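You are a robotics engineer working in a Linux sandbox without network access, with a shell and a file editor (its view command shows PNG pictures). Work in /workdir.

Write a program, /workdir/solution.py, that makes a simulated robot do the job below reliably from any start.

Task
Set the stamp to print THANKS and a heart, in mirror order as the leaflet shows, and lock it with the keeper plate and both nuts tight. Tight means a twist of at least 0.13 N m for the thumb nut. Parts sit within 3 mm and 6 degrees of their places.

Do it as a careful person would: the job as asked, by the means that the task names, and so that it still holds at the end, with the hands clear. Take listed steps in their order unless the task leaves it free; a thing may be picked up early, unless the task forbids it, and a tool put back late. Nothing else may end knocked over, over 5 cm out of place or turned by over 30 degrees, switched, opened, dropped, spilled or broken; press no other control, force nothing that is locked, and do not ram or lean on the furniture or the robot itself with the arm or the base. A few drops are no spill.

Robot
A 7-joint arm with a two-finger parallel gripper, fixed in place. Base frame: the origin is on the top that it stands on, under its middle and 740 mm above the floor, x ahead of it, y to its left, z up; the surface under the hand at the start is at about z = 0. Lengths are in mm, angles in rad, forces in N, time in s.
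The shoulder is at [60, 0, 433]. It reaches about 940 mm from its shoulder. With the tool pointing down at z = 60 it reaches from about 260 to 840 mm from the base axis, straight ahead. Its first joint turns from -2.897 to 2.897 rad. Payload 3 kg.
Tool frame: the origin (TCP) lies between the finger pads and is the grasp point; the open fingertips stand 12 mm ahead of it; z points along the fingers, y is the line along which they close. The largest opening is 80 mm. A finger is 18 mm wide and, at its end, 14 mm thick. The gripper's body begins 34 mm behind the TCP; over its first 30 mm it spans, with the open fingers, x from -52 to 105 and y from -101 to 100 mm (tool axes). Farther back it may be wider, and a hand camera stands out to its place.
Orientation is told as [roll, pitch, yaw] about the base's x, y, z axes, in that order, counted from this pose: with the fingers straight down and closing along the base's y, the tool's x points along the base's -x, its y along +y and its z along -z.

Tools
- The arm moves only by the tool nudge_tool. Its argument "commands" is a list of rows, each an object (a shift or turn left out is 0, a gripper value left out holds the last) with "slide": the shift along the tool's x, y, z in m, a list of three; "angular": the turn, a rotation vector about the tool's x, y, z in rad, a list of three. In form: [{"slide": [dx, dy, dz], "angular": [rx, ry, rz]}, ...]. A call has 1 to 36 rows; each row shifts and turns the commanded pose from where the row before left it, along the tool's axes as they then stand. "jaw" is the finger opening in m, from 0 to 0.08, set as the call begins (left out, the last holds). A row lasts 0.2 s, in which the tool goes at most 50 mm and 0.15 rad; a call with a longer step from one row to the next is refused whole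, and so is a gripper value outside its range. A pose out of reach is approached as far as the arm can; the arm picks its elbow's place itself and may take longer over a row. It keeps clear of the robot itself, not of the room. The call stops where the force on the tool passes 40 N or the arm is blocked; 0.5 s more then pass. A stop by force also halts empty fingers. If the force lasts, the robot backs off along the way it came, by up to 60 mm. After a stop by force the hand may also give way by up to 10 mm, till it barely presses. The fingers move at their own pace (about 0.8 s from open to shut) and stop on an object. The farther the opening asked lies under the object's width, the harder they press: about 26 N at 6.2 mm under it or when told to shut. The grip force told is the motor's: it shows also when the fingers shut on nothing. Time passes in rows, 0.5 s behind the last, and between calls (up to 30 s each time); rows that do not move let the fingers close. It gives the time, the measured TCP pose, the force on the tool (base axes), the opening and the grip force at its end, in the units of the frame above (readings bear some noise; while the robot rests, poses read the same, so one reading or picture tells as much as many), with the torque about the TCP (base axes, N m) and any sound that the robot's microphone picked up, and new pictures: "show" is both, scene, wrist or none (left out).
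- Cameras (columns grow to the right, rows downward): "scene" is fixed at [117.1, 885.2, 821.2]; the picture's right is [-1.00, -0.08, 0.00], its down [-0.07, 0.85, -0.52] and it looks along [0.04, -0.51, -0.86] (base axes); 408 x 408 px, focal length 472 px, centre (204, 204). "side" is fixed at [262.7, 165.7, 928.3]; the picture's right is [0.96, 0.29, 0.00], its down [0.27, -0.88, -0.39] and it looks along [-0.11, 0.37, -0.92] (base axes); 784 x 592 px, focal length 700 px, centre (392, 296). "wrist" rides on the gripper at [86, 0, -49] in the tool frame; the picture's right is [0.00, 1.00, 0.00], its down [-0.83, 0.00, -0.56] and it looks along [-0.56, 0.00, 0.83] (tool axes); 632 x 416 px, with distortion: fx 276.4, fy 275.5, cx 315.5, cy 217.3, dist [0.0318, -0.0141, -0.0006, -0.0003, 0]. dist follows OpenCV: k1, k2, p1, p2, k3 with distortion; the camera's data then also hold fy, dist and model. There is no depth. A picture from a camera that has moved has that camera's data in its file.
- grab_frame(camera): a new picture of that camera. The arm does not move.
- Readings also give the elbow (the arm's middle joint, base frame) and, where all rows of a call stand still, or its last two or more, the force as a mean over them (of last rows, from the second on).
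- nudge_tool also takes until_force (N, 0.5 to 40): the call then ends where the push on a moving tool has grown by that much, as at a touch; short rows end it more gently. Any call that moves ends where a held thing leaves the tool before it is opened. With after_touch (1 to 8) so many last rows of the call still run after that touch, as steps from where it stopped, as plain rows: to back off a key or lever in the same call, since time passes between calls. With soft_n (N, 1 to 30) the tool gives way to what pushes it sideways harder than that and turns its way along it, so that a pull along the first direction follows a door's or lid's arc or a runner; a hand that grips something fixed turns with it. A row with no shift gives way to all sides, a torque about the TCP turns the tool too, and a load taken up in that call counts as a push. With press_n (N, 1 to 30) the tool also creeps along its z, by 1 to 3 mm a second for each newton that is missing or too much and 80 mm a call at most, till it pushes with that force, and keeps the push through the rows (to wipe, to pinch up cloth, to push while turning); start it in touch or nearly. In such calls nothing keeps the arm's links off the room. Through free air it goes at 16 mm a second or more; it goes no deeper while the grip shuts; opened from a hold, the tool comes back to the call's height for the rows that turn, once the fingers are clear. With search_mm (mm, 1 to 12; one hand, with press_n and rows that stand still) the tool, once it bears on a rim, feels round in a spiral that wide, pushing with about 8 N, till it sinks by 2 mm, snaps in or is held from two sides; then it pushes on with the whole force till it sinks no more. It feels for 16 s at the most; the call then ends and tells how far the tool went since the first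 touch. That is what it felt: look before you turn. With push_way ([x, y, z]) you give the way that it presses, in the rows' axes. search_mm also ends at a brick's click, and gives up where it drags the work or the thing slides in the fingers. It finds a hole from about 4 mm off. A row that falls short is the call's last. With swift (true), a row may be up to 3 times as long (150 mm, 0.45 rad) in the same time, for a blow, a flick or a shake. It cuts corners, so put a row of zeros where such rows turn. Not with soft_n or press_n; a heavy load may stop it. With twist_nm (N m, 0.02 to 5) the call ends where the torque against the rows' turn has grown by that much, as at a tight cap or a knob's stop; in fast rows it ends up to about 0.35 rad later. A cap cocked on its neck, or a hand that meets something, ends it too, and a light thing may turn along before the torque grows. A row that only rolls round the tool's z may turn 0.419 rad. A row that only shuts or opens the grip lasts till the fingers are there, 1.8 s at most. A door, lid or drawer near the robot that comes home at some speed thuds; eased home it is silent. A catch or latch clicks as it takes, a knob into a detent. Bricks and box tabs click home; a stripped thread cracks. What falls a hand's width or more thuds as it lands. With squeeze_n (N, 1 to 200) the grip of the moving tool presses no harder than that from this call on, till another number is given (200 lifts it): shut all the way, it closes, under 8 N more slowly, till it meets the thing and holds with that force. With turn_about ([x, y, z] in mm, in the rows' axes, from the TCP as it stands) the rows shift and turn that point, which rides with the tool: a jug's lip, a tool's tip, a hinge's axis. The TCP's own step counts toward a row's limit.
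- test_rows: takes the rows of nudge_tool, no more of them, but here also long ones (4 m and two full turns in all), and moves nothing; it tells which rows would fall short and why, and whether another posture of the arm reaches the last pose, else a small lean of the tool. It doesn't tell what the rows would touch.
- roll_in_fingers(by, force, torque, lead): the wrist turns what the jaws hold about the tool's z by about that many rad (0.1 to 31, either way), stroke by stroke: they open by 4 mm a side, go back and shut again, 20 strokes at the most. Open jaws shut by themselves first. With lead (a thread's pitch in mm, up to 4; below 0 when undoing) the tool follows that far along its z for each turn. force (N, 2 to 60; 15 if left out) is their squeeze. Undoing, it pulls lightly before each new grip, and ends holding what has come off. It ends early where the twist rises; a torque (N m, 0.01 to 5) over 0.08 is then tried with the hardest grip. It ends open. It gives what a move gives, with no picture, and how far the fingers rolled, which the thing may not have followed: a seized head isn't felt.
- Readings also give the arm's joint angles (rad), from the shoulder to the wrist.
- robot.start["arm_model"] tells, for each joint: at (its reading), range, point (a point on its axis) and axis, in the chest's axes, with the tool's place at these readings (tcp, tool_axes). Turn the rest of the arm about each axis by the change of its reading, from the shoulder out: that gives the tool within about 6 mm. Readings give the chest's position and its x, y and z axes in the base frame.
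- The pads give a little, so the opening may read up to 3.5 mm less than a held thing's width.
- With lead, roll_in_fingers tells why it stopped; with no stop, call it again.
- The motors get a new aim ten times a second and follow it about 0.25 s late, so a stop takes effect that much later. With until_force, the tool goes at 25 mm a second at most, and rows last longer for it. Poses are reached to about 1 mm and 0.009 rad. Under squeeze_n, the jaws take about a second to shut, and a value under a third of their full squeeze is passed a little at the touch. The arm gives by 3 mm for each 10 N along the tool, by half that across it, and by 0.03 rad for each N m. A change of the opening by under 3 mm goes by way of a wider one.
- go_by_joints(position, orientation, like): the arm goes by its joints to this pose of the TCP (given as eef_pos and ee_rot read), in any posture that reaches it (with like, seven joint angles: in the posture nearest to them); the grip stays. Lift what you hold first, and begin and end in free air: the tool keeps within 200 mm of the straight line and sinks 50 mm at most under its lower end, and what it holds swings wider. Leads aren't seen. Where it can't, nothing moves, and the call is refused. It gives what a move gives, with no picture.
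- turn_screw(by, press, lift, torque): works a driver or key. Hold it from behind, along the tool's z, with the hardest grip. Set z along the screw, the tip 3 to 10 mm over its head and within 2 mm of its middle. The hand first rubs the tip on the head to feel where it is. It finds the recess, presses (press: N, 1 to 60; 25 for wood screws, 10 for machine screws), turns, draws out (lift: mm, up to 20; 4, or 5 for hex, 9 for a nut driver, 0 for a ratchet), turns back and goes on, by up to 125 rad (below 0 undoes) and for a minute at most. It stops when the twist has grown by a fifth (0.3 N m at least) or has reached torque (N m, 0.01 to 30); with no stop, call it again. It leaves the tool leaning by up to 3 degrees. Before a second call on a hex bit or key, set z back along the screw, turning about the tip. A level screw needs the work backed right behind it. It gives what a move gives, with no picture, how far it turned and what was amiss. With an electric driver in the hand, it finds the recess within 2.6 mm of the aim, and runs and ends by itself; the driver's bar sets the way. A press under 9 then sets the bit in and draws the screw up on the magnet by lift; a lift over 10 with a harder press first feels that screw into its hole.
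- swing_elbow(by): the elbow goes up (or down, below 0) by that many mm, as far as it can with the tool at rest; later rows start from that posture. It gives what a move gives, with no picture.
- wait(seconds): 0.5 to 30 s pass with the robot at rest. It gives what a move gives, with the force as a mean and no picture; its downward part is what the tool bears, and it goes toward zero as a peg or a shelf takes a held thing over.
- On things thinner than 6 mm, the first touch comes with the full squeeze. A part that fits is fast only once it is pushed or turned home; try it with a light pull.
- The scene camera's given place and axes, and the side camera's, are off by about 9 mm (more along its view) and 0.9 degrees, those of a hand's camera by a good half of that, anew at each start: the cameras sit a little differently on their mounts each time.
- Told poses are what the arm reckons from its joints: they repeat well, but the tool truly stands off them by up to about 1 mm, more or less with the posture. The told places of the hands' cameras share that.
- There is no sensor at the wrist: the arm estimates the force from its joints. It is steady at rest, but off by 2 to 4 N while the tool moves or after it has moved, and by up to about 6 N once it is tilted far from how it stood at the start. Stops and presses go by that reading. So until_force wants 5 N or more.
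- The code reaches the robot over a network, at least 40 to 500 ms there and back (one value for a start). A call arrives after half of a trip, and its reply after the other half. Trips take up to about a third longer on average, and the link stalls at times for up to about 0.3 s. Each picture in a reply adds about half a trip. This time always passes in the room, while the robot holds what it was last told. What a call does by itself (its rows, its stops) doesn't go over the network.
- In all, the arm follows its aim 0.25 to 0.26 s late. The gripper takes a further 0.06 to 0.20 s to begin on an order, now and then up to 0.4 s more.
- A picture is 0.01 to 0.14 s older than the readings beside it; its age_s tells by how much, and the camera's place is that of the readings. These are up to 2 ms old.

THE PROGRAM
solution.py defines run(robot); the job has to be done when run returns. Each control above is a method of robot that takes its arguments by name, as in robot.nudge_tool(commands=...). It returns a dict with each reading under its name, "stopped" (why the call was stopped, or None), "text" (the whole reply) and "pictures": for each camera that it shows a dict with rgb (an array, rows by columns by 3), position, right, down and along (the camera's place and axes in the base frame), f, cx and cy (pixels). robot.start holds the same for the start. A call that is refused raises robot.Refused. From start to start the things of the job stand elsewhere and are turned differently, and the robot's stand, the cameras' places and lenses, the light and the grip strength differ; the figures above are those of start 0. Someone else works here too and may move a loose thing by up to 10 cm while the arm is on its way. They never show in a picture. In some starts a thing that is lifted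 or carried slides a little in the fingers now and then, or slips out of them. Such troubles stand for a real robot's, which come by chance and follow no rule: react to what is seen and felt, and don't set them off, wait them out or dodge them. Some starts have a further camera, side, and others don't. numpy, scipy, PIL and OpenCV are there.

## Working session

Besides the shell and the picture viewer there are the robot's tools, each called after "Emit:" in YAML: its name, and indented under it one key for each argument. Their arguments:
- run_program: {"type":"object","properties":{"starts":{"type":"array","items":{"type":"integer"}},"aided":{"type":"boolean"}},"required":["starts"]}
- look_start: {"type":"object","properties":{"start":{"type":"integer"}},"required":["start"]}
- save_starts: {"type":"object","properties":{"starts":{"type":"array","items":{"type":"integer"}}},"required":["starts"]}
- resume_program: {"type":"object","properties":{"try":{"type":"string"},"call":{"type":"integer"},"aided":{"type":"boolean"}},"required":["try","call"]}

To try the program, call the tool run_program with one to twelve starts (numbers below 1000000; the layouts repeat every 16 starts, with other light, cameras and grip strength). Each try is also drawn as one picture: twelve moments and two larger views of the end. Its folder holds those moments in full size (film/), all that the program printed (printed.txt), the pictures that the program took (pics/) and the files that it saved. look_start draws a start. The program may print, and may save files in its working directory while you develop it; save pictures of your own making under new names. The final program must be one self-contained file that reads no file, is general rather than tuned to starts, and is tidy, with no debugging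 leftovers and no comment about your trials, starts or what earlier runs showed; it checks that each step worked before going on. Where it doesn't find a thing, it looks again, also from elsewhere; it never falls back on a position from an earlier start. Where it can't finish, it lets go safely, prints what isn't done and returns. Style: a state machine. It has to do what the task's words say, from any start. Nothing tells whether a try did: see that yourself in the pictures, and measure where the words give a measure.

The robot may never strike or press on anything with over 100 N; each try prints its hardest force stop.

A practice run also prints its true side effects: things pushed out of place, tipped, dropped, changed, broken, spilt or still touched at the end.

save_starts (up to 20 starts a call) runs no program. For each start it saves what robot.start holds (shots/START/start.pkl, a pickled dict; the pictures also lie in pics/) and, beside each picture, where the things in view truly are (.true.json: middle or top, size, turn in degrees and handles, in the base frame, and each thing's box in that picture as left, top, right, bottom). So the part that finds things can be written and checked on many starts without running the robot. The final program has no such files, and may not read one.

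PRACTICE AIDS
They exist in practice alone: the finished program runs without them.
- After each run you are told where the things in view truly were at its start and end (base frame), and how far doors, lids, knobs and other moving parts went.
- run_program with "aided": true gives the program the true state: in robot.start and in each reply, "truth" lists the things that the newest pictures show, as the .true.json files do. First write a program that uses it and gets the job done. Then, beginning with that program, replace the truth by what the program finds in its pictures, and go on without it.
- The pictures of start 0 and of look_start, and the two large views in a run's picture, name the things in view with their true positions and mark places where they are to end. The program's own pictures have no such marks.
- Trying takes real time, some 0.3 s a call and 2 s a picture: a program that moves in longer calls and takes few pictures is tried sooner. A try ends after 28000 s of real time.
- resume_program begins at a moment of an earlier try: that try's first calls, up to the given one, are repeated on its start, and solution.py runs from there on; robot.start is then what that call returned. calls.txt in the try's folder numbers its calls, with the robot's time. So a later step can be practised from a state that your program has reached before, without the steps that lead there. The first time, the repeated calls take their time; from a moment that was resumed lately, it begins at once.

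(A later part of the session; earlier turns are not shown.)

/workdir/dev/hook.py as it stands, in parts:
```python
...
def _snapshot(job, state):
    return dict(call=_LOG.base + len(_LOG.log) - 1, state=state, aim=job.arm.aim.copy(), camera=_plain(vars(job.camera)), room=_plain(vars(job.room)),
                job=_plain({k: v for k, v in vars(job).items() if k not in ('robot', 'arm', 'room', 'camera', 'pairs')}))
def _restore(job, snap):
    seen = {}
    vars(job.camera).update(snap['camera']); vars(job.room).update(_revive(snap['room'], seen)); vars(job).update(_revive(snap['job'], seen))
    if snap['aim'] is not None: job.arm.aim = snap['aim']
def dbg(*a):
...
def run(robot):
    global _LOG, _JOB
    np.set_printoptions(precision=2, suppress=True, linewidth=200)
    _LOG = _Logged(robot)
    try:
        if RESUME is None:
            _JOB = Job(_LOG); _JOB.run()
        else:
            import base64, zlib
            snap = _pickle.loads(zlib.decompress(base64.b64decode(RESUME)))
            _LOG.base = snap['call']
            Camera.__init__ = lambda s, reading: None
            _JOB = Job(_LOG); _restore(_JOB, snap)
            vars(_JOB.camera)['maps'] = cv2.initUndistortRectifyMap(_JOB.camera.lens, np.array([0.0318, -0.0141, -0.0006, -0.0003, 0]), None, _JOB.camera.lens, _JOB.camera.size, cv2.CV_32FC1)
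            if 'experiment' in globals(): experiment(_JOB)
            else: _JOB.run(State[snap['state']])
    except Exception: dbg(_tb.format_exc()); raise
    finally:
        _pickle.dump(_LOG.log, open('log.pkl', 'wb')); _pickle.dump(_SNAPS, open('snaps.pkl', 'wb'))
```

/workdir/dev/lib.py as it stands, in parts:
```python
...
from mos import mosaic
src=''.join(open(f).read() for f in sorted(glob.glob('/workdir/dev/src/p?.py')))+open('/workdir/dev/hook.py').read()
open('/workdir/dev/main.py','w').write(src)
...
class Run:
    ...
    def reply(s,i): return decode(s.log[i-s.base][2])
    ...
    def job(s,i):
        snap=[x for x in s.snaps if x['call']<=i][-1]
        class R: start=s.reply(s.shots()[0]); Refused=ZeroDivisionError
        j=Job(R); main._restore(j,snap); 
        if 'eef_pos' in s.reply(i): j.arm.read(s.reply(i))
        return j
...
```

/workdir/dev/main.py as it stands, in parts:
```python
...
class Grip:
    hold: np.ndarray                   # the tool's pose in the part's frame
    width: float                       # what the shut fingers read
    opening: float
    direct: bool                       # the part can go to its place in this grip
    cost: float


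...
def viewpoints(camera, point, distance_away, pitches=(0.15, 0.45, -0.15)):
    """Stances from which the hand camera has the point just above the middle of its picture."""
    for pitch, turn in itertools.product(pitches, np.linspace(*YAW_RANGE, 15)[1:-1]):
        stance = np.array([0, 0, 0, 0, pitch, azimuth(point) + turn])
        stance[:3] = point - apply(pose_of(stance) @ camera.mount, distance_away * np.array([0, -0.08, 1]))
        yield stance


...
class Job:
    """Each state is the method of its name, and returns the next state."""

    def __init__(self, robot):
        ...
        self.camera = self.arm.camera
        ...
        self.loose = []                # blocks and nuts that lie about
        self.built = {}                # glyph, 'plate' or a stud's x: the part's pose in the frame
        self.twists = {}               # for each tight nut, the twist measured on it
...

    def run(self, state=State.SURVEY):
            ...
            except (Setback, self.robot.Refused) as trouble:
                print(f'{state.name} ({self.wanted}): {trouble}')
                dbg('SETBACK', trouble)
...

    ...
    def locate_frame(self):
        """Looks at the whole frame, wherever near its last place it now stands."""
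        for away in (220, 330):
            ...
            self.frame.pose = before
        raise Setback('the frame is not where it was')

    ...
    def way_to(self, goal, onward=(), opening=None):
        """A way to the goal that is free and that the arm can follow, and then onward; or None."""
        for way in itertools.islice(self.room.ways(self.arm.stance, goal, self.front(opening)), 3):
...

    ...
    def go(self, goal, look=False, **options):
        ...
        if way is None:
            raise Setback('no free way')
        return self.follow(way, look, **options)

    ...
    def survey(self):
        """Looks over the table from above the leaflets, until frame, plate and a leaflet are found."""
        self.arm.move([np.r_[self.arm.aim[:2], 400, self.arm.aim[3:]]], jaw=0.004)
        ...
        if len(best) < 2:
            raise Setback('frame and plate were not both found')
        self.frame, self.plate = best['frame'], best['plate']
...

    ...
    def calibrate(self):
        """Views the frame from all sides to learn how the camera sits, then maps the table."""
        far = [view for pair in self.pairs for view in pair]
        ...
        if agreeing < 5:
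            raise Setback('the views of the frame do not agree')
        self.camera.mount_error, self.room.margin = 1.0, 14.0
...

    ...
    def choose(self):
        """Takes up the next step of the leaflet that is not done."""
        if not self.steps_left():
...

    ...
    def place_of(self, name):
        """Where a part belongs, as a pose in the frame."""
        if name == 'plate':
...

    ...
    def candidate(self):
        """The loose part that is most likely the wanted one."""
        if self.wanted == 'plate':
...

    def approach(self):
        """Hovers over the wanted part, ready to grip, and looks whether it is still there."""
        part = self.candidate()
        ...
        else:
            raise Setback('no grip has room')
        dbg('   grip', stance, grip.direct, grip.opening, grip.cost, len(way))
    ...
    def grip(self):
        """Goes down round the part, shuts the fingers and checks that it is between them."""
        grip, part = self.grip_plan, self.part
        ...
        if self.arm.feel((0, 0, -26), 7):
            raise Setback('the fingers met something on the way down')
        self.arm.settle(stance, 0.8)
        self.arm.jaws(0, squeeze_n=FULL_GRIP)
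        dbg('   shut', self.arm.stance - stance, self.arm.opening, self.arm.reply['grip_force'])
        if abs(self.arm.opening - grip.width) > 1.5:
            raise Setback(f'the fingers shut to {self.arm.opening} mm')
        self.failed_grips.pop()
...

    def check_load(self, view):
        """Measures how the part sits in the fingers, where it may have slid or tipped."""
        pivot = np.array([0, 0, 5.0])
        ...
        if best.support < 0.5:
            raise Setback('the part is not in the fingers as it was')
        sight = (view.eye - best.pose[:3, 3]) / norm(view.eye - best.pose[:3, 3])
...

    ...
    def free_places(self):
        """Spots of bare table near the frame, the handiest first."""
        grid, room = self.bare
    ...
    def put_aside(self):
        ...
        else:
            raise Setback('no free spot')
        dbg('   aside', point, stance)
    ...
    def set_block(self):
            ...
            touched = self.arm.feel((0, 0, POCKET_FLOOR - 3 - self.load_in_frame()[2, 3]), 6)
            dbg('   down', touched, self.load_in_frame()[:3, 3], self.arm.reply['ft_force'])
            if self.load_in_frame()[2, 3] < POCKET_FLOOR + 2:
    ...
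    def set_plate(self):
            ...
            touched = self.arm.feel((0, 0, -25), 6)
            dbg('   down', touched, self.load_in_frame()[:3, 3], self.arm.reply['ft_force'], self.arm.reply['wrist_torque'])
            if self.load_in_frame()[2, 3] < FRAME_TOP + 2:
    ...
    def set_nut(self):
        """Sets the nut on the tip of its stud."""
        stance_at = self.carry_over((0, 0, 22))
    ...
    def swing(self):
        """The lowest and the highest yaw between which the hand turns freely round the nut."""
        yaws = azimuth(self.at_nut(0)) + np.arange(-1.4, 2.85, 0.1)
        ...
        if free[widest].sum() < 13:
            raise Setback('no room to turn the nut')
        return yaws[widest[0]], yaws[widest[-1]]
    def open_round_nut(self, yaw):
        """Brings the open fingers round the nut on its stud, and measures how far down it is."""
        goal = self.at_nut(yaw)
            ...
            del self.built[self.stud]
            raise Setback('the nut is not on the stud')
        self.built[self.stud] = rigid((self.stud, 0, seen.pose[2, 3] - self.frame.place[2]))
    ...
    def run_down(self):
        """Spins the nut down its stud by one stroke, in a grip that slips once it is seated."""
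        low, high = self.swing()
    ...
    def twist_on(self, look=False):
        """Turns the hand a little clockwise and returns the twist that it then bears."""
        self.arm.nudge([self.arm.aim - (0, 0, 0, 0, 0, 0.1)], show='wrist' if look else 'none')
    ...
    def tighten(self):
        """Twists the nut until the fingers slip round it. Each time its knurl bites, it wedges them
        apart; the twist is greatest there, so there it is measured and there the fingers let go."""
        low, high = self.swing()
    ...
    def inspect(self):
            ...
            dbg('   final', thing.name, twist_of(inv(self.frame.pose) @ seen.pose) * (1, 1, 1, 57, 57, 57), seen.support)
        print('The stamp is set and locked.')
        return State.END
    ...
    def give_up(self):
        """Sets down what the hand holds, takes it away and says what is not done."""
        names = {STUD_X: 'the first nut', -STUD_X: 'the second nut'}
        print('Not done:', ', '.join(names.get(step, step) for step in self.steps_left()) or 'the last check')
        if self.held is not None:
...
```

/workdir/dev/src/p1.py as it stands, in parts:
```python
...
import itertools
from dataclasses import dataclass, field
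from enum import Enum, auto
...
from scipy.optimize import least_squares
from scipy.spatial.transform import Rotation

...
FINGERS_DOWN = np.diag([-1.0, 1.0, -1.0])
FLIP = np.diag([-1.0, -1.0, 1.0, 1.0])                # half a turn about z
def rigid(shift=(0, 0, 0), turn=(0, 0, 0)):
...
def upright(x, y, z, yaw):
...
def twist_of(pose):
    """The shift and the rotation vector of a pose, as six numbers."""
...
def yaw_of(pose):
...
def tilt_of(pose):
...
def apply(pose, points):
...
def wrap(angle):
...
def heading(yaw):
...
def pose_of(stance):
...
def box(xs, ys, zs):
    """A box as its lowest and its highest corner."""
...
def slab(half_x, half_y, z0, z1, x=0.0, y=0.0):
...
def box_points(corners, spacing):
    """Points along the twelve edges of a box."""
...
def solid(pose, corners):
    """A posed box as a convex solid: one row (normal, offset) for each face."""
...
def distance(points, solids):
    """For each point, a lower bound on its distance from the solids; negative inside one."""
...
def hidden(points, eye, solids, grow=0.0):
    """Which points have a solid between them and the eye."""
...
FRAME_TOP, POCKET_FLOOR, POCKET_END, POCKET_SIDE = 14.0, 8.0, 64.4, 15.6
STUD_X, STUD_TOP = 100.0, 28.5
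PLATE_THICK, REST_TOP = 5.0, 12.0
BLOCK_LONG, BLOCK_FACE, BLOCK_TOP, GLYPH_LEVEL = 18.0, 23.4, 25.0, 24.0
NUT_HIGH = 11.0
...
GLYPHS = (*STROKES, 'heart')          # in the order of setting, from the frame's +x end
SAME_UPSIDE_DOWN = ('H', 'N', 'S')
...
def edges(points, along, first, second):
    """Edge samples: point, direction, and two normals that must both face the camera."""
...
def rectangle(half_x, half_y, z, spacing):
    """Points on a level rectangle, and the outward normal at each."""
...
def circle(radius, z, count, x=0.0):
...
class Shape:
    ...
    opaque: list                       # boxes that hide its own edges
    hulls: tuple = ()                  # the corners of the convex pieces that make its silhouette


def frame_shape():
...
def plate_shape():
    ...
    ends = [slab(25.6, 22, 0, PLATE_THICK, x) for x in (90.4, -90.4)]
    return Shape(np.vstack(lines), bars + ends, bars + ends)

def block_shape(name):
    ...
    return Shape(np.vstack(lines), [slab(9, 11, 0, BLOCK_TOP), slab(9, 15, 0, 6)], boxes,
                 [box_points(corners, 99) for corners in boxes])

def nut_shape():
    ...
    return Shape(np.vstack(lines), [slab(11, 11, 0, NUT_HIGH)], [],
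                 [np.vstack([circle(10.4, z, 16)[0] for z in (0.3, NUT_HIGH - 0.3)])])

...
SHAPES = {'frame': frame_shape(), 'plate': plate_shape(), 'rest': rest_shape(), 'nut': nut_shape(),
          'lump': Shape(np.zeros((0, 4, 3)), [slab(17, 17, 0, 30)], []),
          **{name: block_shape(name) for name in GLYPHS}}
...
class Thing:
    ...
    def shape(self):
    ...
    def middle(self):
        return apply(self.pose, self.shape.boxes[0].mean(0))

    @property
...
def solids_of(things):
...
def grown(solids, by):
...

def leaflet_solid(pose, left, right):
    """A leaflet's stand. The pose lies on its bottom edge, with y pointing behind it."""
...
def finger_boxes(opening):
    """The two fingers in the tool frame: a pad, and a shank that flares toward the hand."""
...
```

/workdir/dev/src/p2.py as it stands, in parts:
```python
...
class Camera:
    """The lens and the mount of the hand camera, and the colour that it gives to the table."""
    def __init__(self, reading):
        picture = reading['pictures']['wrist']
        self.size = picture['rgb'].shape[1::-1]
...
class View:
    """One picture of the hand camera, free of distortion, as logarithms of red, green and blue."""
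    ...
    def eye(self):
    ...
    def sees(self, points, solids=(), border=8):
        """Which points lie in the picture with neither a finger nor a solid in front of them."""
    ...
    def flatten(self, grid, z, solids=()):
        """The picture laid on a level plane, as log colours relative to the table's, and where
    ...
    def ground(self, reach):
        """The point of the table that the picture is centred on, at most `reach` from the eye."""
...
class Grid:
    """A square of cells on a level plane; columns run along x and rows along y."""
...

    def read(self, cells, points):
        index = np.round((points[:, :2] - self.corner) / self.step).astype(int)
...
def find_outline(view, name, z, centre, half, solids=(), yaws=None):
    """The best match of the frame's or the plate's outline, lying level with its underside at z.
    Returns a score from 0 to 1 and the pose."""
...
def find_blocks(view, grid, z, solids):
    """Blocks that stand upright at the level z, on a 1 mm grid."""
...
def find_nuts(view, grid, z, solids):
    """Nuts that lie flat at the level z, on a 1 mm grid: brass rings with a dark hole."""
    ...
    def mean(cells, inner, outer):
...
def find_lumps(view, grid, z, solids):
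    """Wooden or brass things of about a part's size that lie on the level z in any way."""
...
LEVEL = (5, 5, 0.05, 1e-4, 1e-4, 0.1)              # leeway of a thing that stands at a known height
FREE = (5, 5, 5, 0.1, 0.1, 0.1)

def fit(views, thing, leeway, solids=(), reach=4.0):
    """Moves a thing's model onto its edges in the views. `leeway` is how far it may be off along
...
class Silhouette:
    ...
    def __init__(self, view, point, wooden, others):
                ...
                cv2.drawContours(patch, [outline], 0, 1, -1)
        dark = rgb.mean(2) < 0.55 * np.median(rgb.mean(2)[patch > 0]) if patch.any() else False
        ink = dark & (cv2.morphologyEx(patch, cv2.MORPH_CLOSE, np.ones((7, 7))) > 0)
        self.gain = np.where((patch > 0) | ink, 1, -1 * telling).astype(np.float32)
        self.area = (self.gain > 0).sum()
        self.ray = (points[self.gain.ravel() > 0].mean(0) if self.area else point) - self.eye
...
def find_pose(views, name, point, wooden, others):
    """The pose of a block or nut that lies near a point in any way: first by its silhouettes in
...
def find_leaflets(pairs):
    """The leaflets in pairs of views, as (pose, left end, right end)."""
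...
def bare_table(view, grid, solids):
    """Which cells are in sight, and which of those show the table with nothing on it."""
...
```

```bash
cd /workdir/dev; mkdir -p old && cp src/*.py old/ && cp hook.py old/ && python3 - <<'E'
import re
p=open('src/p1.py').read()
p=p.replace('''    hulls: tuple = ()                  # the corners of the convex pieces that make its silhouette
''','''    hulls: tuple = ()                  # the corners of the convex pieces that make its silhouette
    pinches: tuple = ()                # boxes that the pads can press on, the widest first
''')
p=p.replace('''    return Shape(np.vstack(lines), bars + ends, bars + ends)''','''    whole = slab(116, 21.7, 0, PLATE_THICK)
    return Shape(np.vstack(lines), bars + ends, bars + ends, [box_points(whole, 999)], [whole])''')
p=p.replace('''                 [box_points(corners, 99) for corners in boxes])''','''                 [box_points(corners, 999) for corners in boxes],
                 [slab(8.85, 14.85, 0.15, 5.8), slab(8.85, 10.85, 0.15, BLOCK_TOP - 0.15)])''')
p=p.replace('''                 [np.vstack([circle(10.4, z, 16)[0] for z in (0.3, NUT_HIGH - 0.3)])])''','''                 [np.vstack([circle(10.4, z, 16)[0] for z in (0.3, NUT_HIGH - 0.3)])],
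                 [slab(10.2, 10.2, 0.15, NUT_HIGH - 0.15)])''')
p=p.replace('''        return apply(self.pose, self.shape.boxes[0].mean(0))
''','''        return apply(self.pose, (np.min(self.shape.boxes, (0, 1)) + np.max(self.shape.boxes, (0, 1))) / 2)

    @property
    def corners(self):
        return apply(self.pose, np.vstack(self.shape.hulls))
''')
p=p.replace('''def leaflet_solid(''','''def equal_poses(thing):
    """The poses in which a part is the same as it is now, as far as gripping it goes."""
    count = 6 if thing.name == 'nut' else 1 + (thing.name in SAME_UPSIDE_DOWN)
    return [thing.pose @ rigid(turn=k * (np.pi / 6 if thing.name == 'nut' else np.pi) * Z) for k in range(count)]


def leaflet_solid(''')
open('src/p1.py','w').write(p)

p=open('src/p2.py').read()
old=p[p.index("        dark = rgb.mean(2) < 0.55"):p.index("        self.area = (self.gain > 0).sum()")]
p=p.replace(old,'''        ink = np.zeros(size, np.uint8)
        if patch.any():
            cv2.fillConvexPoly(ink, cv2.convexHull(cv2.findNonZero(patch)), 1)
            ink &= rgb[..., 0] < 0.7 * np.percentile(rgb[patch > 0, 0], 80)
        self.gain = np.where(patch | ink, 1, -1 * telling).astype(np.float32)
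''')
open('src/p2.py','w').write(p)
E
cat > src/p3.py <<'E'
# ---------------------------------------------------------------------------------------------
# Moving the arm
# ---------------------------------------------------------------------------------------------

SHOULDER = np.array([60.0, 0.0, 433.0])
WRIST_REACH = (290.0, 711.0)           # from the shoulder
YAW_RANGE = (-1.9, 3.45)               # of the tool, counted from its azimuth
TRAVEL_LEVEL = 46.0                    # above all that lies on the table
NO_WALL_WITHIN = 520.0                 # of the shoulder
BRISK, CARRYING, SLOW = 45.0, 24.0, 10.0           # mm for each row
STILL = {'slide': [0, 0, 0]}

HAND = np.vstack([box_points(corners, 26) for corners in (
    box((-28, 28), (-102, 102), (-105, -34)), box((-53, 0), (-30, 30), (-105, -34)),
    box((30, 110), (-24, 24), (-95, -38)))])
LINK_RADII = np.array([48, 48, 55, 55, 45, 48, 60, 65, 65])
ROBOT_BODY = [solid(np.eye(4), box((-210, 146), (-150, 215), (70, 100))),
              solid(np.eye(4), slab(32, 32, 70, 900, -155, 172))]


class Setback(Exception):
    """A step did not work out; the job recovers and tries again."""


def azimuth(place):
    return np.arctan2(place[1] - SHOULDER[1], place[0] - SHOULDER[0])


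def stance_of(pose, middle=None):
    """A tool pose as a stance, with the yaw near `middle`, or else where the last joint allows."""
    turn = pose[:3, :3] @ FINGERS_DOWN
    middle = azimuth(pose[:3, 3]) + np.mean(YAW_RANGE) if middle is None else middle
    return np.r_[pose[:3, 3], np.arctan2(turn[2, 1], turn[2, 2]), -np.arcsin(turn[2, 0]),
                 middle + wrap(yaw_of(turn) - middle)]


def raised(stance, by):
    return stance + (0, 0, by, 0, 0, 0)


def backed(stance, by):
    """The stance drawn back along the fingers."""
    return np.r_[stance[:3] - by * pose_of(stance)[:3, 2], stance[3:]]


def between(start, goal, step, turn):
    """Stances from after the start up to the goal, at most a step and a turn apart."""
    count = max(norm(goal[:3] - start[:3]) / step, norm(goal[3:] - start[3:]) / turn, 1e-6)
    return list(np.linspace(start, goal, int(np.ceil(count)) + 1)[1:])


def spread(way, step, turn):
    return [stance for a, b in zip(way, way[1:]) for stance in between(a, b, step, turn)]


class Skeleton:
    """The arm's joints and links."""

    def __init__(self, reading):
        model = reading['arm_model']
        self.zero, self.ranges, self.axes = (np.array(model[key]) for key in ('at', 'range', 'axis'))
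        self.points = np.array(model['point']) + reading['chest position']
        self.tool = rigid(np.array(model['tcp']) + reading['chest position'])
        self.tool[:3, :3] = np.transpose(model['tool_axes'])

    def chain(self, joints):
        """A point on each joint's axis, each axis, and the tool's pose."""
        moved, points, axes = np.eye(4), [], []
        for point, axis, angle in zip(self.points, self.axes, joints - self.zero):
            points.append(apply(moved, point))
            axes.append(moved[:3, :3] @ axis)
            turn = rigid(turn=angle * axis)
            turn[:3, 3] = point - turn[:3, :3] @ point
            moved = moved @ turn
        return np.array(points), np.array(axes), moved @ self.tool

    def foresee(self, joints, stances):
        """Follows stances by the least motion of the joints, as the arm does. Returns, for each,
        how far the joints are from their ends and the middles of balls that cover the links."""
        spares, balls = [], []
        for stance in stances:
            points, axes, tool = self.chain(joints)
            wrist, forearm, side = points[4], -axes[4], axes[5]
            balls.append([points[6] - 35 * axes[6], points[6] + 50 * axes[6], wrist, wrist + 75 * side,
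                          wrist + 100 * forearm + 75 * side, wrist + 190 * forearm + 50 * side,
                          wrist + 280 * forearm, points[3] + 55 * axes[3], points[3] - 55 * axes[3]])
            spares.append(np.abs(self.ranges.T - joints).min() * (np.ptp(np.sign(self.ranges.T - joints), axis=0).min() - 1))
            goal = pose_of(stance)
            miss = np.r_[(goal - tool)[:3, 3] / 1000, cv2.Rodrigues(goal[:3, :3] @ tool[:3, :3].T)[0].ravel()]
            slopes = np.c_[np.cross(axes, tool[:3, 3] - points) / 1000, axes]
            joints = joints + slopes @ np.linalg.solve(slopes.T @ slopes + 1e-5 * np.eye(6), miss)
        return np.array(spares), np.array(balls)


class Arm:
    """Turns stances into rows for the robot, and keeps its readings."""

    def __init__(self, robot):
        self.robot = robot
        self.camera, self.skeleton = Camera(robot.start), Skeleton(robot.start)
        self.read(robot.start)
        self.aim = self.stance

    def read(self, reply):
        self.reply, self.opening = reply, reply['grip_width']
        self.pose = pose_of(np.r_[reply['eef_pos'], reply['ee_rot']])
        self.joints = q = np.array(reply['joint angles'])
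        self.stance = stance_of(self.pose, q[0] + q[2] * np.cos(q[1]) - q[4] * np.cos(q[5]) - q[6])

    def rows(self, stances):
        poses = [pose_of(stance) for stance in (self.aim, *stances)]
        steps = [twist_of(inv(a) @ b) for a, b in zip(poses, poses[1:])]
        return [{'slide': (step[:3] / 1000).tolist(), 'angular': step[3:].tolist()} for step in steps]

    def nudge(self, stances, rests=0, **options):
        """One call of the robot. Returns None, or why it ended early."""
        self.read(self.robot.nudge_tool(commands=self.rows(stances) + [STILL] * rests, **options))
        stop = self.reply['stopped'] or next((key for key in self.reply if 'out of reach' in key), None)
        self.aim = self.stance if stop else stances[-1] if stances else self.aim
        return stop

    def move(self, way, step=BRISK, look=False, turn=0.14, **options):
        """Goes through the stances of a way that should be free; returns a view if asked to."""
        stances = spread([self.aim, *way], step, turn)
        for calls_left in range((len(stances) - 1) // 34, -1, -1):
            some, stances = stances[:34], stances[34:]
            last = {'show': 'wrist'} if look and not calls_left else {}
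            stop = self.nudge(some, rests=int(not calls_left), **options, **last)
            if stop:
                raise Setback(stop)
        return View(self.camera, self.reply) if look else None

    def settle(self, goal, within=0.55):
        """Goes to a nearby stance and trims away what it stands off."""
        self.move([goal], SLOW)
        allowed = np.array([within] * 2 + [max(within, 0.7)] + [0.006] * 3)
        for _ in range(3):
            off = goal - self.stance
            if (np.abs(off) <= allowed).all():
                break
            self.move([self.aim + 0.7 * off * (np.abs(off) > allowed)], SLOW)

    def feel(self, shift, force):
        """Moves by a shift of up to 90 mm, but stops at a touch. Returns whether it touched."""
        stop = self.nudge(between(self.aim, self.aim + np.r_[shift, 0, 0, 0], 2.5, 1)[:36], until_force=force)
        if stop and 'force' not in stop:
            raise Setback(stop)
        return bool(stop)

    def jaws(self, opening, **options):
        self.nudge([], rests=1, jaw=min(opening, 80) / 1000, **options)

    def look(self):
        self.nudge([], rests=1, show='wrist')
        return View(self.camera, self.reply)

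    def can_follow(self, way, room, floor):
        """Whether the arm gets along a way with its joints in range and its links no nearer to
        things than `floor`, or than they are now."""
        spares, balls = self.skeleton.foresee(self.joints, spread([self.stance, *way, way[-1]], 22, 0.08))
        if spares.min() < min(0.05, spares[0] - 0.01):
            return False
        if room.gap(balls, LINK_RADII) < min(floor, room.gap(balls[0], LINK_RADII)) - 3:
            return False
        try:
            verdict = self.robot.test_rows(commands=self.rows(spread([self.aim, *way], 150, 0.6)[:36]))
        except self.robot.Refused:
            return False
        return not any('fall short' in key for key in verdict)


class Room:
    """What the arm has to keep clear of."""

    def __init__(self):
        self.leaflets = []             # (pose, left end, right end)
        self.margin = 28.0             # kept from the leaflets
        self.table = 0.0               # its height
        self.outline = None            # a solid over the table as far as it was seen

    @property
    def solids(self):
        return [leaflet_solid(*leaflet) for leaflet in self.leaflets]

    @property
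    def screens(self):
        """The leaflets and the robot, a little enlarged: nothing is looked for behind these."""
        return grown(self.solids + ROBOT_BODY, 6)

    def gap(self, middles, radii):
        """How far balls are clear of the leaflets and of the table's far edges. A wall may or may
        not stand at such an edge, so reaching over it counts for less."""
        radii, middles = np.broadcast_to(radii, middles.shape[:-1]).ravel(), middles.reshape(-1, 3)
        gaps = distance(middles, self.solids) - radii - self.margin
        if self.outline is not None:
            near = NO_WALL_WITHIN - norm((middles - SHOULDER)[:, :2], axis=1)
            gaps = np.minimum(gaps, np.maximum(-distance(middles, [self.outline]) - radii, near) / 6)
        return gaps.min()

    def slack(self, stance, front):
        """By how much a stance is clear of the room, the robot and the ends of its reach.
        `front` holds points of the fingers and their load, in the tool frame."""
        pose = pose_of(stance)
        place, axis = pose[:3, 3], pose[:3, 2]
        neck = place - 207 * axis
        inward = SHOULDER - neck - axis * (axis @ (SHOULDER - neck))
        wrist = neck + 88 * inward / norm(inward)
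        hand = apply(pose, np.vstack([HAND, front]))
        links = np.array([place - 135 * axis, neck, wrist])
        reach, turn = norm(wrist - SHOULDER), stance[5] - azimuth(place)
        rigid_limits = min(distance(hand, ROBOT_BODY).min() - 4,
                           (distance(links, ROBOT_BODY) - (45, 45, 55)).min(),
                           hand[:len(HAND), 2].min() - self.table - 4,
                           reach - WRIST_REACH[0], WRIST_REACH[1] - reach,
                           300 * min(turn - YAW_RANGE[0], YAW_RANGE[1] - turn))
        return min(self.gap(hand, 0), self.gap(links, (48, 55, 70)), 4 * rigid_limits)

    def lifted(self, stance, front):
        """The stance, raised if need be until hand and load pass over what lies on the table."""
        lowest = apply(pose_of(stance), np.vstack([HAND, front]))[:, 2].min()
        return raised(stance, max(self.table + TRAVEL_LEVEL - lowest, 0))

    def ways(self, start, goal, front):
        """Ways from the start to the goal that are free, the plainer ones first. Only near its
        ends may a way be as tight as they are."""
        first, last = self.lifted(start, front), self.lifted(goal, front)
        ends = [(end[:2], self.slack(end, front)) for end in (start, goal, first, last)]

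        def is_free(stance):
            floor = min(0, *(slack + 0.1 * norm(stance[:2] - end) for end, slack in ends))
            return self.slack(stance, front) > floor - 1.5 and self.lifted(stance, front)[2] < stance[2] + 6

        def drawn_in(stance, radius):
            return np.r_[SHOULDER[:2] + radius * heading(azimuth(stance))[:2], stance[2], 0, 0, stance[5]]

        def turned(stance, like):
            return np.r_[stance[:3], like[3:]]

        for level in (0, 120, 200, 310, 360):
            a, b = (raised(stance, max(level - stance[2], 0)) for stance in (first, last))
            middles = [[], [turned(b, a)], [turned(a, b)]]
            for radius in (460, 380, 560):
                half = drawn_in((a + b) / 2, radius)
                middles += [[half], [drawn_in(a, radius), drawn_in(b, radius)], [turned(half, a), turned(half, b)]]
            for middle in middles:
                middle = [self.lifted(stance, front) for stance in middle]
                slanting, square = [first, *middle, last], [first, a, *middle, b, last]
                for way in [square, slanting][:1 + bool(level and middle)]:
                    steps = spread(way, 20, 0.15)
                    if all(map(is_free, steps[::4] + steps)):
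                        yield [s for s, before in zip([*way, goal], [start, *way]) if (s != before).any()] or [goal]

E
python3 - <<'E'
p=open('/workdir/dev/src/p3.py').read()
p=p.replace("            spares.append(np.abs(self.ranges.T - joints).min() * (np.ptp(np.sign(self.ranges.T - joints), axis=0).min() - 1))\n","            spares.append(np.minimum(joints - self.ranges[:, 0], self.ranges[:, 1] - joints).min())\n")
open('/workdir/dev/src/p3.py','w').write(p)
E
grep -n "def pose_of" -A4 src/p1.py
```

```text
61:def pose_of(stance):
62-    pose = rigid(stance[:3])
63-    pose[:3, :3] = Rotation.from_euler('xyz', stance[3:]).as_matrix() @ FINGERS_DOWN
64-    return pose
65-
```

```bash
cd /workdir/dev; python3 - <<'E'
p=open('/workdir/dev/src/p3.py').read()
p=p.replace('''        ends = [(end[:2], self.slack(end, front)) for end in (start, goal, first, last)]
''','''        ends = [(end[:2], min(self.slack(end, front), 0)) for end in (start, goal, first, last)]
''').replace('''            floor = min(0, *(slack + 0.1 * norm(stance[:2] - end) for end, slack in ends))
''','''            floor = min(0, *(slack * (1 - norm(stance[:2] - end) / 120) for end, slack in ends))
''')
open('/workdir/dev/src/p3.py','w').write(p)
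E
cat > src/p4.py <<'E'
# ---------------------------------------------------------------------------------------------
# Grips and viewpoints
# ---------------------------------------------------------------------------------------------

PITCH_RANGE = (-0.42, 0.75)            # of the tool, with its fingertips at the table
PAD = np.array([(x, 0, z) for x in np.arange(-8.5, 9) for z in np.arange(-11.5, 12)])   # 1 mm cells

# Choices for a grip, each with its cost: the height of the fingertips over the part's underside,
# their offset from its middle, how much wider than it they open, and by how much they are askew.
GRIP_CHOICES = {
    'block': ({9: 0, 15.5: 1.6, 2: 1}, {-2: 0, 3: 0.2, -7: 1, 7: 1}, {18: 0, 9: 1.1}, {0: 0, 0.3: 1.5, -0.3: 1.5}),
    'nut': ({3: 0}, {0: 0}, {17: 0, 8: 1.1}, {0: 0}),
    'plate': ({0.8: 0, 2.3: 1}, {0: 0, 15: 1.5, -15: 1.5}, {17: 0, 9: 1}, {0: 0}),
}


@dataclass(eq=False)
class Grip:
    pose: np.ndarray                   # of the part, or one that is equal to it
    hold: np.ndarray                   # the tool's pose in the part's frame, once it is gripped
    skew: float                        # the fingers turn the part by this as they shut
    width: float                       # what they read then
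    opening: float
    direct: bool                       # the part can go to its place in this grip
    cost: float

    @property
    def stance(self):
        return stance_of(self.pose @ self.hold) + (0, 0, 0, 0, 0, self.skew)


def pinch(shape, hold, axis):
    """How wide a part is between pads that close along one of its axes, and the area they press."""
    pad = apply(hold, PAD)
    for corners in sorted(shape.pinches, key=lambda c: (c[0, axis] - c[1, axis], c[0, 2] - c[1, 2])):
        outside = np.delete(np.maximum(corners[0] - pad, pad - corners[1]), axis, 1).max(1)
        if outside.min() < 2:
            return np.ptp(corners[:, axis]), (outside < 0).sum()
    return 0, 0


def righting(held):
    """The tool's pitch that brings a held part nearest to upright, and the tilt that is left."""
    pitch = np.clip(np.arctan2(held[0, 2], -held[2, 2]), *PITCH_RANGE)
    return pitch, tilt_of(pose_of([0, 0, 0, 0, pitch, 0]) @ held)


def grips_for(part, pitches):
    """The grips on a part, however it lies, with the fingers closing about level."""
    heights, offsets, gaps, skews = GRIP_CHOICES.get(part.name, GRIP_CHOICES['block'])
    extent = np.ptp(np.vstack(part.shape.pinches), axis=0)
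    for pose, axis, side, pitch in itertools.product(equal_poses(part), range(3), (1, -1), pitches):
        closing = pose[:3, axis]
        if abs(closing[2]) > 0.35 or extent[axis] > 60:
            continue
        level = np.cross(closing, Z) / norm(closing[:2])
        up = np.cross(level, closing)
        tool = np.eye(4)
        tool[:3, :3] = np.c_[-side * level, side * closing, -up] @ rigid(turn=pitch * Y)[:3, :3]
        underside = np.abs(up @ pose[:3, :3]) @ np.minimum(part.shape.boxes[0][1] - part.shape.boxes[0][0], 30) / 2
        fingertips = 12 * np.cos(pitch) + 9 * abs(np.sin(pitch))
        tilt = righting(inv(tool) @ pose)[1]
        for height, offset in itertools.product(heights, offsets):
            tool[:3, 3] = part.middle + offset * level + (height + fingertips - underside) * up
            hold = inv(pose) @ tool
            width, area = pinch(part.shape, hold, axis)
            if area < 45:
                continue
            direct = axis == 1 and not pitch and tilt_of(pose) < (0.25 if part.name == 'plate' else 0.12) \
                and (part.name not in GLYPHS or (offset == -2 and height > 8))
            cost = heights[height] + offsets[offset] + 3 * abs(pitch) + 4 * abs(closing[2]) + 14 * tilt + 150 / area
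            for gap, skew in itertools.product(gaps, skews):
                opening = (width if pose[2, 2] > 0.95 else extent[axis] - 3) + gap + 18 * abs(skew)
                yield Grip(pose, hold, skew, width, opening, direct and not skew,
                           cost + gaps[gap] + skews[skew] + 8 * (not direct or skew != 0))


def levelled(thing):
    """A nut's or the plate's pose, chosen from those that look alike: upward, and a nut's y level."""
    pose, middle = thing.pose, inv(thing.pose)[:3] @ np.r_[thing.middle, 1]
    if pose[2, 2] < 0:
        pose = pose @ rigid(2 * middle, np.pi * X)
    return pose @ rigid(turn=np.arctan2(pose[2, 1], pose[2, 0]) * (thing.name == 'nut') * Z)


def stood_up(pose, level):
    """Where a part comes to stand that is let go leaning a little."""
    axis = np.cross(pose[:3, 2], Z)
    turned = rigid(turn=axis * tilt_of(pose) / (norm(axis) + 1e-9)) @ pose
    return upright(*pose[:2, 3], level, yaw_of(turned))


def viewpoints(camera, point, away, pitches):
    """Stances from which the hand camera has the point just above the middle of its picture."""
    for pitch, turn in itertools.product(pitches, np.linspace(*YAW_RANGE, 15)[1:-1]):
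        stance = np.array([0, 0, 0, 0, pitch, azimuth(point) + turn])
        stance[:3] = point - apply(pose_of(stance) @ camera.mount, away * np.array([0, -0.08, 1]))
        yield stance


# ---------------------------------------------------------------------------------------------
# The job
# ---------------------------------------------------------------------------------------------

BLOCK_PITCH = 18.1
ENTRY_GAP = 2.5                        # a block goes in this far from its neighbour, then slides up
AIMS = ((0, 0), (0, 0), (0, 0.85), (0, -0.85), (-0.85, 0), (0.85, 0))    # of attempts to set a part
NUT_START = 25.1                       # height of a nut's underside where it meets the thread
NUT_SEAT = FRAME_TOP + PLATE_THICK
NUT_HOLD = 15.0                        # height of the TCP over a gripped nut's underside
NUT_OPENING = 29.0
THREAD_PITCH = 1.0
TIGHT = 0.13                           # N m
LIGHT_GRIP, TWIST_GRIP, FULL_GRIP = 10, 25, 200    # N
PATIENCE = 90                          # states that one step of the leaflet may take
CLOSE_VIEW = 270.0                     # a camera this near tells glyphs and edges for sure
SURE = 0.65                            # support of a model that fits what is there
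LEAST_SLACK = -14.0                    # the safety margin may be used up where nothing else will do


class State(Enum):
    SURVEY = auto()
    CALIBRATE = auto()
    CHOOSE = auto()
    APPROACH = auto()
    SEARCH = auto()
    EXAMINE = auto()
    GRIP = auto()
    PUT_ASIDE = auto()
    SET_BLOCK = auto()
    SET_PLATE = auto()
    SET_NUT = auto()
    RUN_DOWN = auto()
    TIGHTEN = auto()
    INSPECT = auto()
    RECOVER = auto()
    GIVE_UP = auto()
    END = auto()


class Job:
    """Each state is the method of its name, and returns the next state."""

    def __init__(self, robot):
        self.robot, self.arm, self.room = robot, Arm(robot), Room()
        self.camera = self.arm.camera
        self.pairs = []                # stereo pairs of the survey
        self.frame = self.plate = self.rest = None
        self.bare = None               # a grid, and each cell's distance from clutter
        self.loose = []                # blocks and nuts that lie about
        self.lumps = []                # things that could be a part that has tumbled
        self.clutter = []              # places of such things before anything was touched
        self.built = {}                # glyph, 'plate' or a stud's x: the part's pose in the frame
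        self.twists = {}               # for each tight nut, the twist measured on it
        self.wanted = self.stud = self.part = self.plan = None
        self.held = None               # the pose, in the tool frame, of the part in the fingers
        self.spot = None               # a point to examine, and from how far
        self.begin_step()

    def begin_step(self):
        self.effort = self.attempts = 0
        self.last_seen = None          # where the wanted part was
        self.searched = []             # spots examined since then
        self.failed_grips = []
        self.bites = []                # twists measured on the nut in hand
        return State.CHOOSE

    def run(self, state=State.SURVEY):
        while state is not State.END:
            dbg('STATE', state.name, self.wanted, self.arm.reply['clock'])
            self.effort += 1
            try:
                following = getattr(self, state.name.lower())()
            except (Setback, self.robot.Refused) as trouble:
                print(f'{state.name} ({self.wanted}): {trouble}')
                dbg('SETBACK', trouble)
                self.effort += 4
                following = State.END if state is State.GIVE_UP else State.RECOVER
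            state = State.GIVE_UP if self.effort > PATIENCE and following is not State.END else following

    # -- what is where ------------------------------------------------------------------------

    def built_things(self):
        return [Thing(key if key in SHAPES else 'nut', self.frame.pose @ pose) for key, pose in self.built.items()]

    def fixtures(self):
        """The frame, the plate's rest, and the plate while it lies about."""
        away = 'plate' in self.built or (self.wanted == 'plate' and self.held is not None)
        return [self.frame, self.rest] + [self.plate] * (not away)

    def obstacles(self, but=None):
        things = self.fixtures() + self.built_things() + self.loose + self.lumps
        return solids_of(thing for thing in things if thing is not but)

    def warm_solids(self):
        return solids_of(t for t in [self.rest, *self.built_things(), *self.loose] if t.name != 'plate')

    def load_solids(self, view):
        return [] if self.held is None else Thing(self.part.name, view.tool @ self.held).solids

    def measure(self, view, thing):
        """Fits a loose part to a close view, and returns the support."""
        on_table = tilt_of(thing.pose) < 1e-2 and abs(thing.place[2] - self.room.table) < 1
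        others = solids_of(t for t in self.fixtures() + self.built_things() if t is not thing)
        seen = fit([view], thing, LEVEL if on_table else NEARBY, others + self.load_solids(view))
        dbg('   measure', thing.name, seen.pose[:3, 3], np.degrees(yaw_of(seen.pose)), np.degrees(tilt_of(seen.pose)), seen.support)
        thing.measured = seen.support > SURE
        if thing.measured:
            thing.pose = stood_up(seen.pose, self.room.table) if on_table else seen.pose
            thing.seen_from = norm(view.eye - thing.place)
        return seen.support * thing.measured

    def merge(self, view, grid, screens, known, found):
        """Joins things found in a view to those known, keeping of each the better sighting.
        Returns all of them, and those that this view has measured."""
        support = {thing: 0 for thing in found}
        for thing in found:
            stands_clear = not hidden(thing.place[None] + Z, view.eye, solids_of(self.fixtures()))[0]
            if thing.name != 'lump' and thing.seen_from < CLOSE_VIEW and stands_clear:
                support[thing] = self.measure(view, thing)
        kept = []
        for old in known:
            away = norm(view.eye - old.place)
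            twins = [new for new in support if norm((new.middle - old.middle)[:2]) < 17]
            around = old.middle + box_points(slab(11, 11, 0, 10), 99)
            if away < CLOSE_VIEW and view.sees(around, screens).all() and grid.covers(old.place, 25):
                best = max((support[new] for new in twins), default=0)
                keep = old.measured and self.measure(view, old) > best + 0.02
                support.update({old: 1} if keep else {})
            else:
                moved = old.measured and any(new.measured and new.name == old.name != 'nut' for new in found)
                keep = not moved and all(old.seen_from < away and not new.measured for new in twins)
            if keep:
                kept.append(old)
                found = [new for new in found if new not in twins]
        return kept + found, [thing for thing in kept + found if support.get(thing)]

    def note(self, view):
        """Updates the loose parts and the lumps from a view. Returns the parts that it measured."""
        screens = self.room.screens + grown(solids_of(self.built_things()), 2) + self.load_solids(view)
        grid, level = Grid(view.ground(600), min(view.eye[2], 420), 1), self.room.table
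        found = find_blocks(view, grid, level, screens) + find_nuts(view, grid, level, screens)
        self.loose, measured = self.merge(view, grid, screens, self.loose, found)
        self.loose = [thing for thing in self.loose if thing.measured or thing.seen_from > 0.8 * CLOSE_VIEW]
        screens = self.room.screens + self.load_solids(view)
        lumps = find_lumps(view, grid, level, screens + grown(self.warm_solids(), 4))
        lumps, _ = self.merge(view, grid, screens, self.lumps, lumps)
        self.lumps = [lump for lump in lumps if all(norm((lump.middle - t.middle)[:2]) > 17 for t in self.loose)]
        dbg('   lumps', [t.place[:2].round().astype(int).tolist() for t in self.lumps])
        return measured

    def refit_frame(self, view):
        """Corrects the frame's pose from a view; false if it isn't where it was."""
        covers = self.room.screens + self.obstacles(but=self.frame) + self.load_solids(view)
        seen = fit([view], self.frame, (1.5, 1.5, 0.05, 1e-4, 1e-4, 0.02), covers, reach=5)
        dbg('   refit frame', twist_of(inv(self.frame.pose) @ seen.pose) * (1, 1, 1, 57, 57, 57), seen.support)
        if seen.support > 0.42:
            self.frame.pose = stood_up(seen.pose, self.room.table)
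        return seen.support > 0.42

    def locate_frame(self):
        """Looks at the whole frame, wherever near its last place it now stands."""
        for away in (220, 330):
            view = self.look_at(self.frame.place, away) or self.arm.look()
            if self.refit_frame(view):
                return view
            yaws = yaw_of(self.frame.pose) + np.arange(-np.pi / 2, np.pi / 2, 0.035)
            score, pose = find_outline(view, 'frame', self.room.table, self.frame.place, 130, self.room.screens, yaws)
            before, self.frame.pose = self.frame.pose, pose
            if score > 0.4 and self.refit_frame(view):
                return view
            self.frame.pose = before
        raise Setback('the frame is not where it was')

    def place_of(self, key):
        """Where a part belongs, as a pose in the frame."""
        if key == 'plate':
            return rigid(FRAME_TOP * Z)
        if key not in GLYPHS:
            return rigid((self.stud, 0, NUT_START) if key == 'nut' else (key, 0, NUT_SEAT))
        x = POCKET_END - BLOCK_LONG / 2 - 0.1 - BLOCK_PITCH * GLYPHS.index(key)
        if key == GLYPHS[-1] and GLYPHS[-2] in self.built:
            x = (self.built[GLYPHS[-2]][0, 3] - BLOCK_LONG / 2 - POCKET_END) / 2
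        return rigid((x, 0, POCKET_FLOOR))

    def misplaced(self, view, keys):
        """Measures built parts in a view; returns the keys of those that are not in their places."""
        things, wrong = dict(zip(self.built, self.built_things())), []
        for key in keys:
            thing = things[key]
            others = solids_of(t for t in things.values() if t is not thing) + self.frame.solids[1:]
            leeway = (1.5, 1, 0.05, 1e-3, 1e-3, 0.03) if key in GLYPHS else (1.5, 1.5, 2, 0.03, 0.03, 0.02)
            seen = fit([view], thing, leeway, others + self.room.screens)
            local = inv(self.frame.pose) @ seen.pose
            off = Thing(thing.name, local).corners - Thing(thing.name, self.place_of(key)).corners
            dbg('   built', key, twist_of(local) * (1, 1, 1, 57, 57, 57), norm(off, axis=1).max(), seen.support)
            in_the_way = key == GLYPHS[-2] and GLYPHS[-1] not in self.built and off[:, 0].mean() < -1.1
            if seen.support < 0.55 or norm(off, axis=1).max() > 3.4 or in_the_way:
                wrong.append(key)
            else:
                self.built[key] = stood_up(local, self.place_of(key)[2, 3])
        return wrong

    def verify(self, view, keys):
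        """Like `misplaced`, but looks a second time before it doubts a part."""
        wrong = self.misplaced(view, keys) if self.refit_frame(view) else keys
        return self.misplaced(self.locate_frame(), wrong) if wrong else []

    def lose(self, place):
        """Notes that the wanted part is not where it should be, and was last at this place."""
        self.last_seen, self.searched = np.r_[place[:2], self.room.table + 12], []

    # -- getting about ------------------------------------------------------------------------

    def front(self, opening=None, spacing=30):
        """Points on the fingers and on their load, in the tool frame."""
        points = [box_points(corners, spacing) for corners in finger_boxes(opening or self.arm.opening)]
        if self.held is not None:
            points += [apply(self.held, box_points(corners, spacing)) for corners in self.part.shape.boxes]
        return np.vstack(points)

    def way_to(self, goal, onward=(), opening=None):
        """A way to the goal that is free and that the arm can follow, and then onward; or None."""
        front = self.front(opening)
        floor = min(0, *(self.room.slack(stance, front) for stance in (goal, *onward)))
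        for way in itertools.islice(self.room.ways(self.arm.stance, goal, front), 8):
            if self.arm.can_follow([*way, *onward], self.room, max(floor, LEAST_SLACK)):
                return way
        return None

    def follow(self, way, look=False, **options):
        return self.arm.move(way, BRISK if self.held is None else CARRYING, look, **options)

    def go(self, goal, look=False, **options):
        way = self.way_to(goal)
        if way is None:
            raise Setback('no free way')
        return self.follow(way, look, **options)

    def look_at(self, point, away, yaw=None, pitches=(0.15, 0.45, -0.15), unlike=()):
        """A view of a point from the free stance whose yaw is nearest to the one given, and from
        elsewhere than the views `unlike`; or None."""
        front, options = self.front(), []
        for stance in viewpoints(self.camera, point, away, pitches):
            stance = self.room.lifted(stance, front)
            eye = (pose_of(stance) @ self.camera.mount)[:3, 3]
            slack = self.room.slack(stance, front)
            if slack > -2 and not hidden(point[None] + 10 * Z, eye, self.room.screens)[0]:
                turn = stance[5] - self.arm.stance[5] if yaw is None else wrap(stance[5] - yaw)
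                alike = sum(max(130 - norm(eye - view.eye), 0) for view in unlike)
                options.append((abs(turn) + 2 * abs(stance[4] - pitches[0]) - min(slack - 4, 0) + alike / 20, stance))
        for _, stance in sorted(options, key=lambda option: option[0])[:10]:
            way = self.way_to(stance)
            if way is not None:
                return self.follow(way, look=True)
        return None

    def draw_back(self, by, look=False):
        return self.follow([backed(self.arm.aim, by)], look)

    # -- states: finding out how things stand -------------------------------------------------

    def survey(self):
        """Looks over the table from above the leaflets, until frame, plate and a leaflet are found."""
        self.arm.move([np.r_[self.arm.aim[:2], 400, self.arm.aim[3:]]], jaw=0.004)
        scene = self.robot.start['pictures']['scene']
        middle = scene['position'] - scene['along'] * scene['position'][2] / scene['along'][2]
        bearing, radius, best, done = azimuth(middle), 430.0, {}, []
        for count, offset in enumerate((0, 0, -0.5, 0.5, -1.0, 1.0, -1.5, 1.5, -2.0, 2.0)):
            station = np.clip(bearing + offset, -2.3, 1.85)
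            if count >= 4 and len(best) == 2 and self.room.leaflets:
                break
            if all(abs(station - other) > 0.22 for other in done):
                done.append(station)
                self.pairs.append(self.stereo_pair(station, radius + 4 * (self.effort % 11)))
            if count >= 3:
                self.room.leaflets = find_leaflets(self.pairs)
                best = self.find_frame_and_plate()
            elif not count:
                score, pose = find_outline(self.pairs[-1][0], 'plate', REST_TOP, self.pairs[-1][0].ground(600), 340)
                if score > 0.6:
                    bearing = azimuth(pose[:3, 3]) + 0.1
                    radius = np.clip(norm((pose[:3, 3] - SHOULDER)[:2]), 430, 500)
        if len(best) < 2:
            raise Setback('frame and plate were not both found')
        self.frame, self.plate = best['frame'], best['plate']
        dbg('   found', self.frame.place, self.plate.place, [(p[:2, 3].round(), round(np.degrees(yaw_of(p))), round(l), round(r)) for p, l, r in self.room.leaflets])
        return State.CALIBRATE

    def stereo_pair(self, bearing, radius):
        def stance(bearing, radius):
            return np.r_[SHOULDER[:2] + radius * heading(bearing)[:2], 400, 0, 0.3, bearing]

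        arc = [stance(b, radius) for b in np.linspace(azimuth(self.arm.aim), bearing, 5)[1:]]
        way = [s + (self.arm.aim - stance(azimuth(self.arm.aim), radius)) * share
               for s, share in zip(arc, (0.75, 0.5, 0.25, 0))]
        return self.arm.move(way, look=True), self.arm.move([stance(bearing, radius + 60)], look=True)

    def find_frame_and_plate(self):
        found = {}
        for name, z in (('plate', REST_TOP), ('frame', 0)):
            screens = grown(self.room.solids + solids_of(found.values()), 10)
            score, pose = max((find_outline(view, name, z, view.ground(600), 340, screens) for view, _ in self.pairs),
                              key=lambda match: match[0])
            dbg('   outline', name, score, pose[:3, 3])
            if score > 0.6:
                found[name] = Thing(name, pose)
        return found

    def calibrate(self):
        """Views the frame from all sides to learn how the camera sits, then maps the table."""
        far = [view for pair in self.pairs for view in pair]
        turns = [yaw_of(self.frame.pose) + quarter * np.pi / 2 for quarter in range(4)]
        turns.sort(key=lambda yaw: stance_of(upright(*self.frame.place, yaw) @ rigid(turn=np.pi * Y))[5])
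        near = [self.look_at(self.frame.place, 200, yaw, pitches) or self.arm.look()
                for yaw, pitches in zip(turns, itertools.cycle([(0, 0.3), (0.4, 0.15)]))]
        self.room.table, agreeing = calibrate(self.camera, far + near, [self.frame, self.plate], self.room.screens)
        dbg('   mount', self.camera.mount[:3, 3], self.room.table, agreeing, self.frame.place, np.degrees(yaw_of(self.frame.pose)))
        if agreeing < 5:
            raise Setback('the views of the frame do not agree')
        self.camera.mount_error, self.room.margin = 1.0, -LEAST_SLACK
        self.room.leaflets = find_leaflets(self.pairs) or self.room.leaflets
        dbg('   leaflets', [apply(p, [(l, 0, 0), (r, 0, 0)])[:, :2].round().ravel() for p, l, r in self.room.leaflets])
        if self.room.leaflets:
            pose, *_ = min(self.room.leaflets, key=lambda l: distance(self.frame.place[None], [leaflet_solid(*l)])[0])
            if np.cos(yaw_of(pose) - yaw_of(self.frame.pose)) < 0:
                self.frame.pose = self.frame.pose @ FLIP
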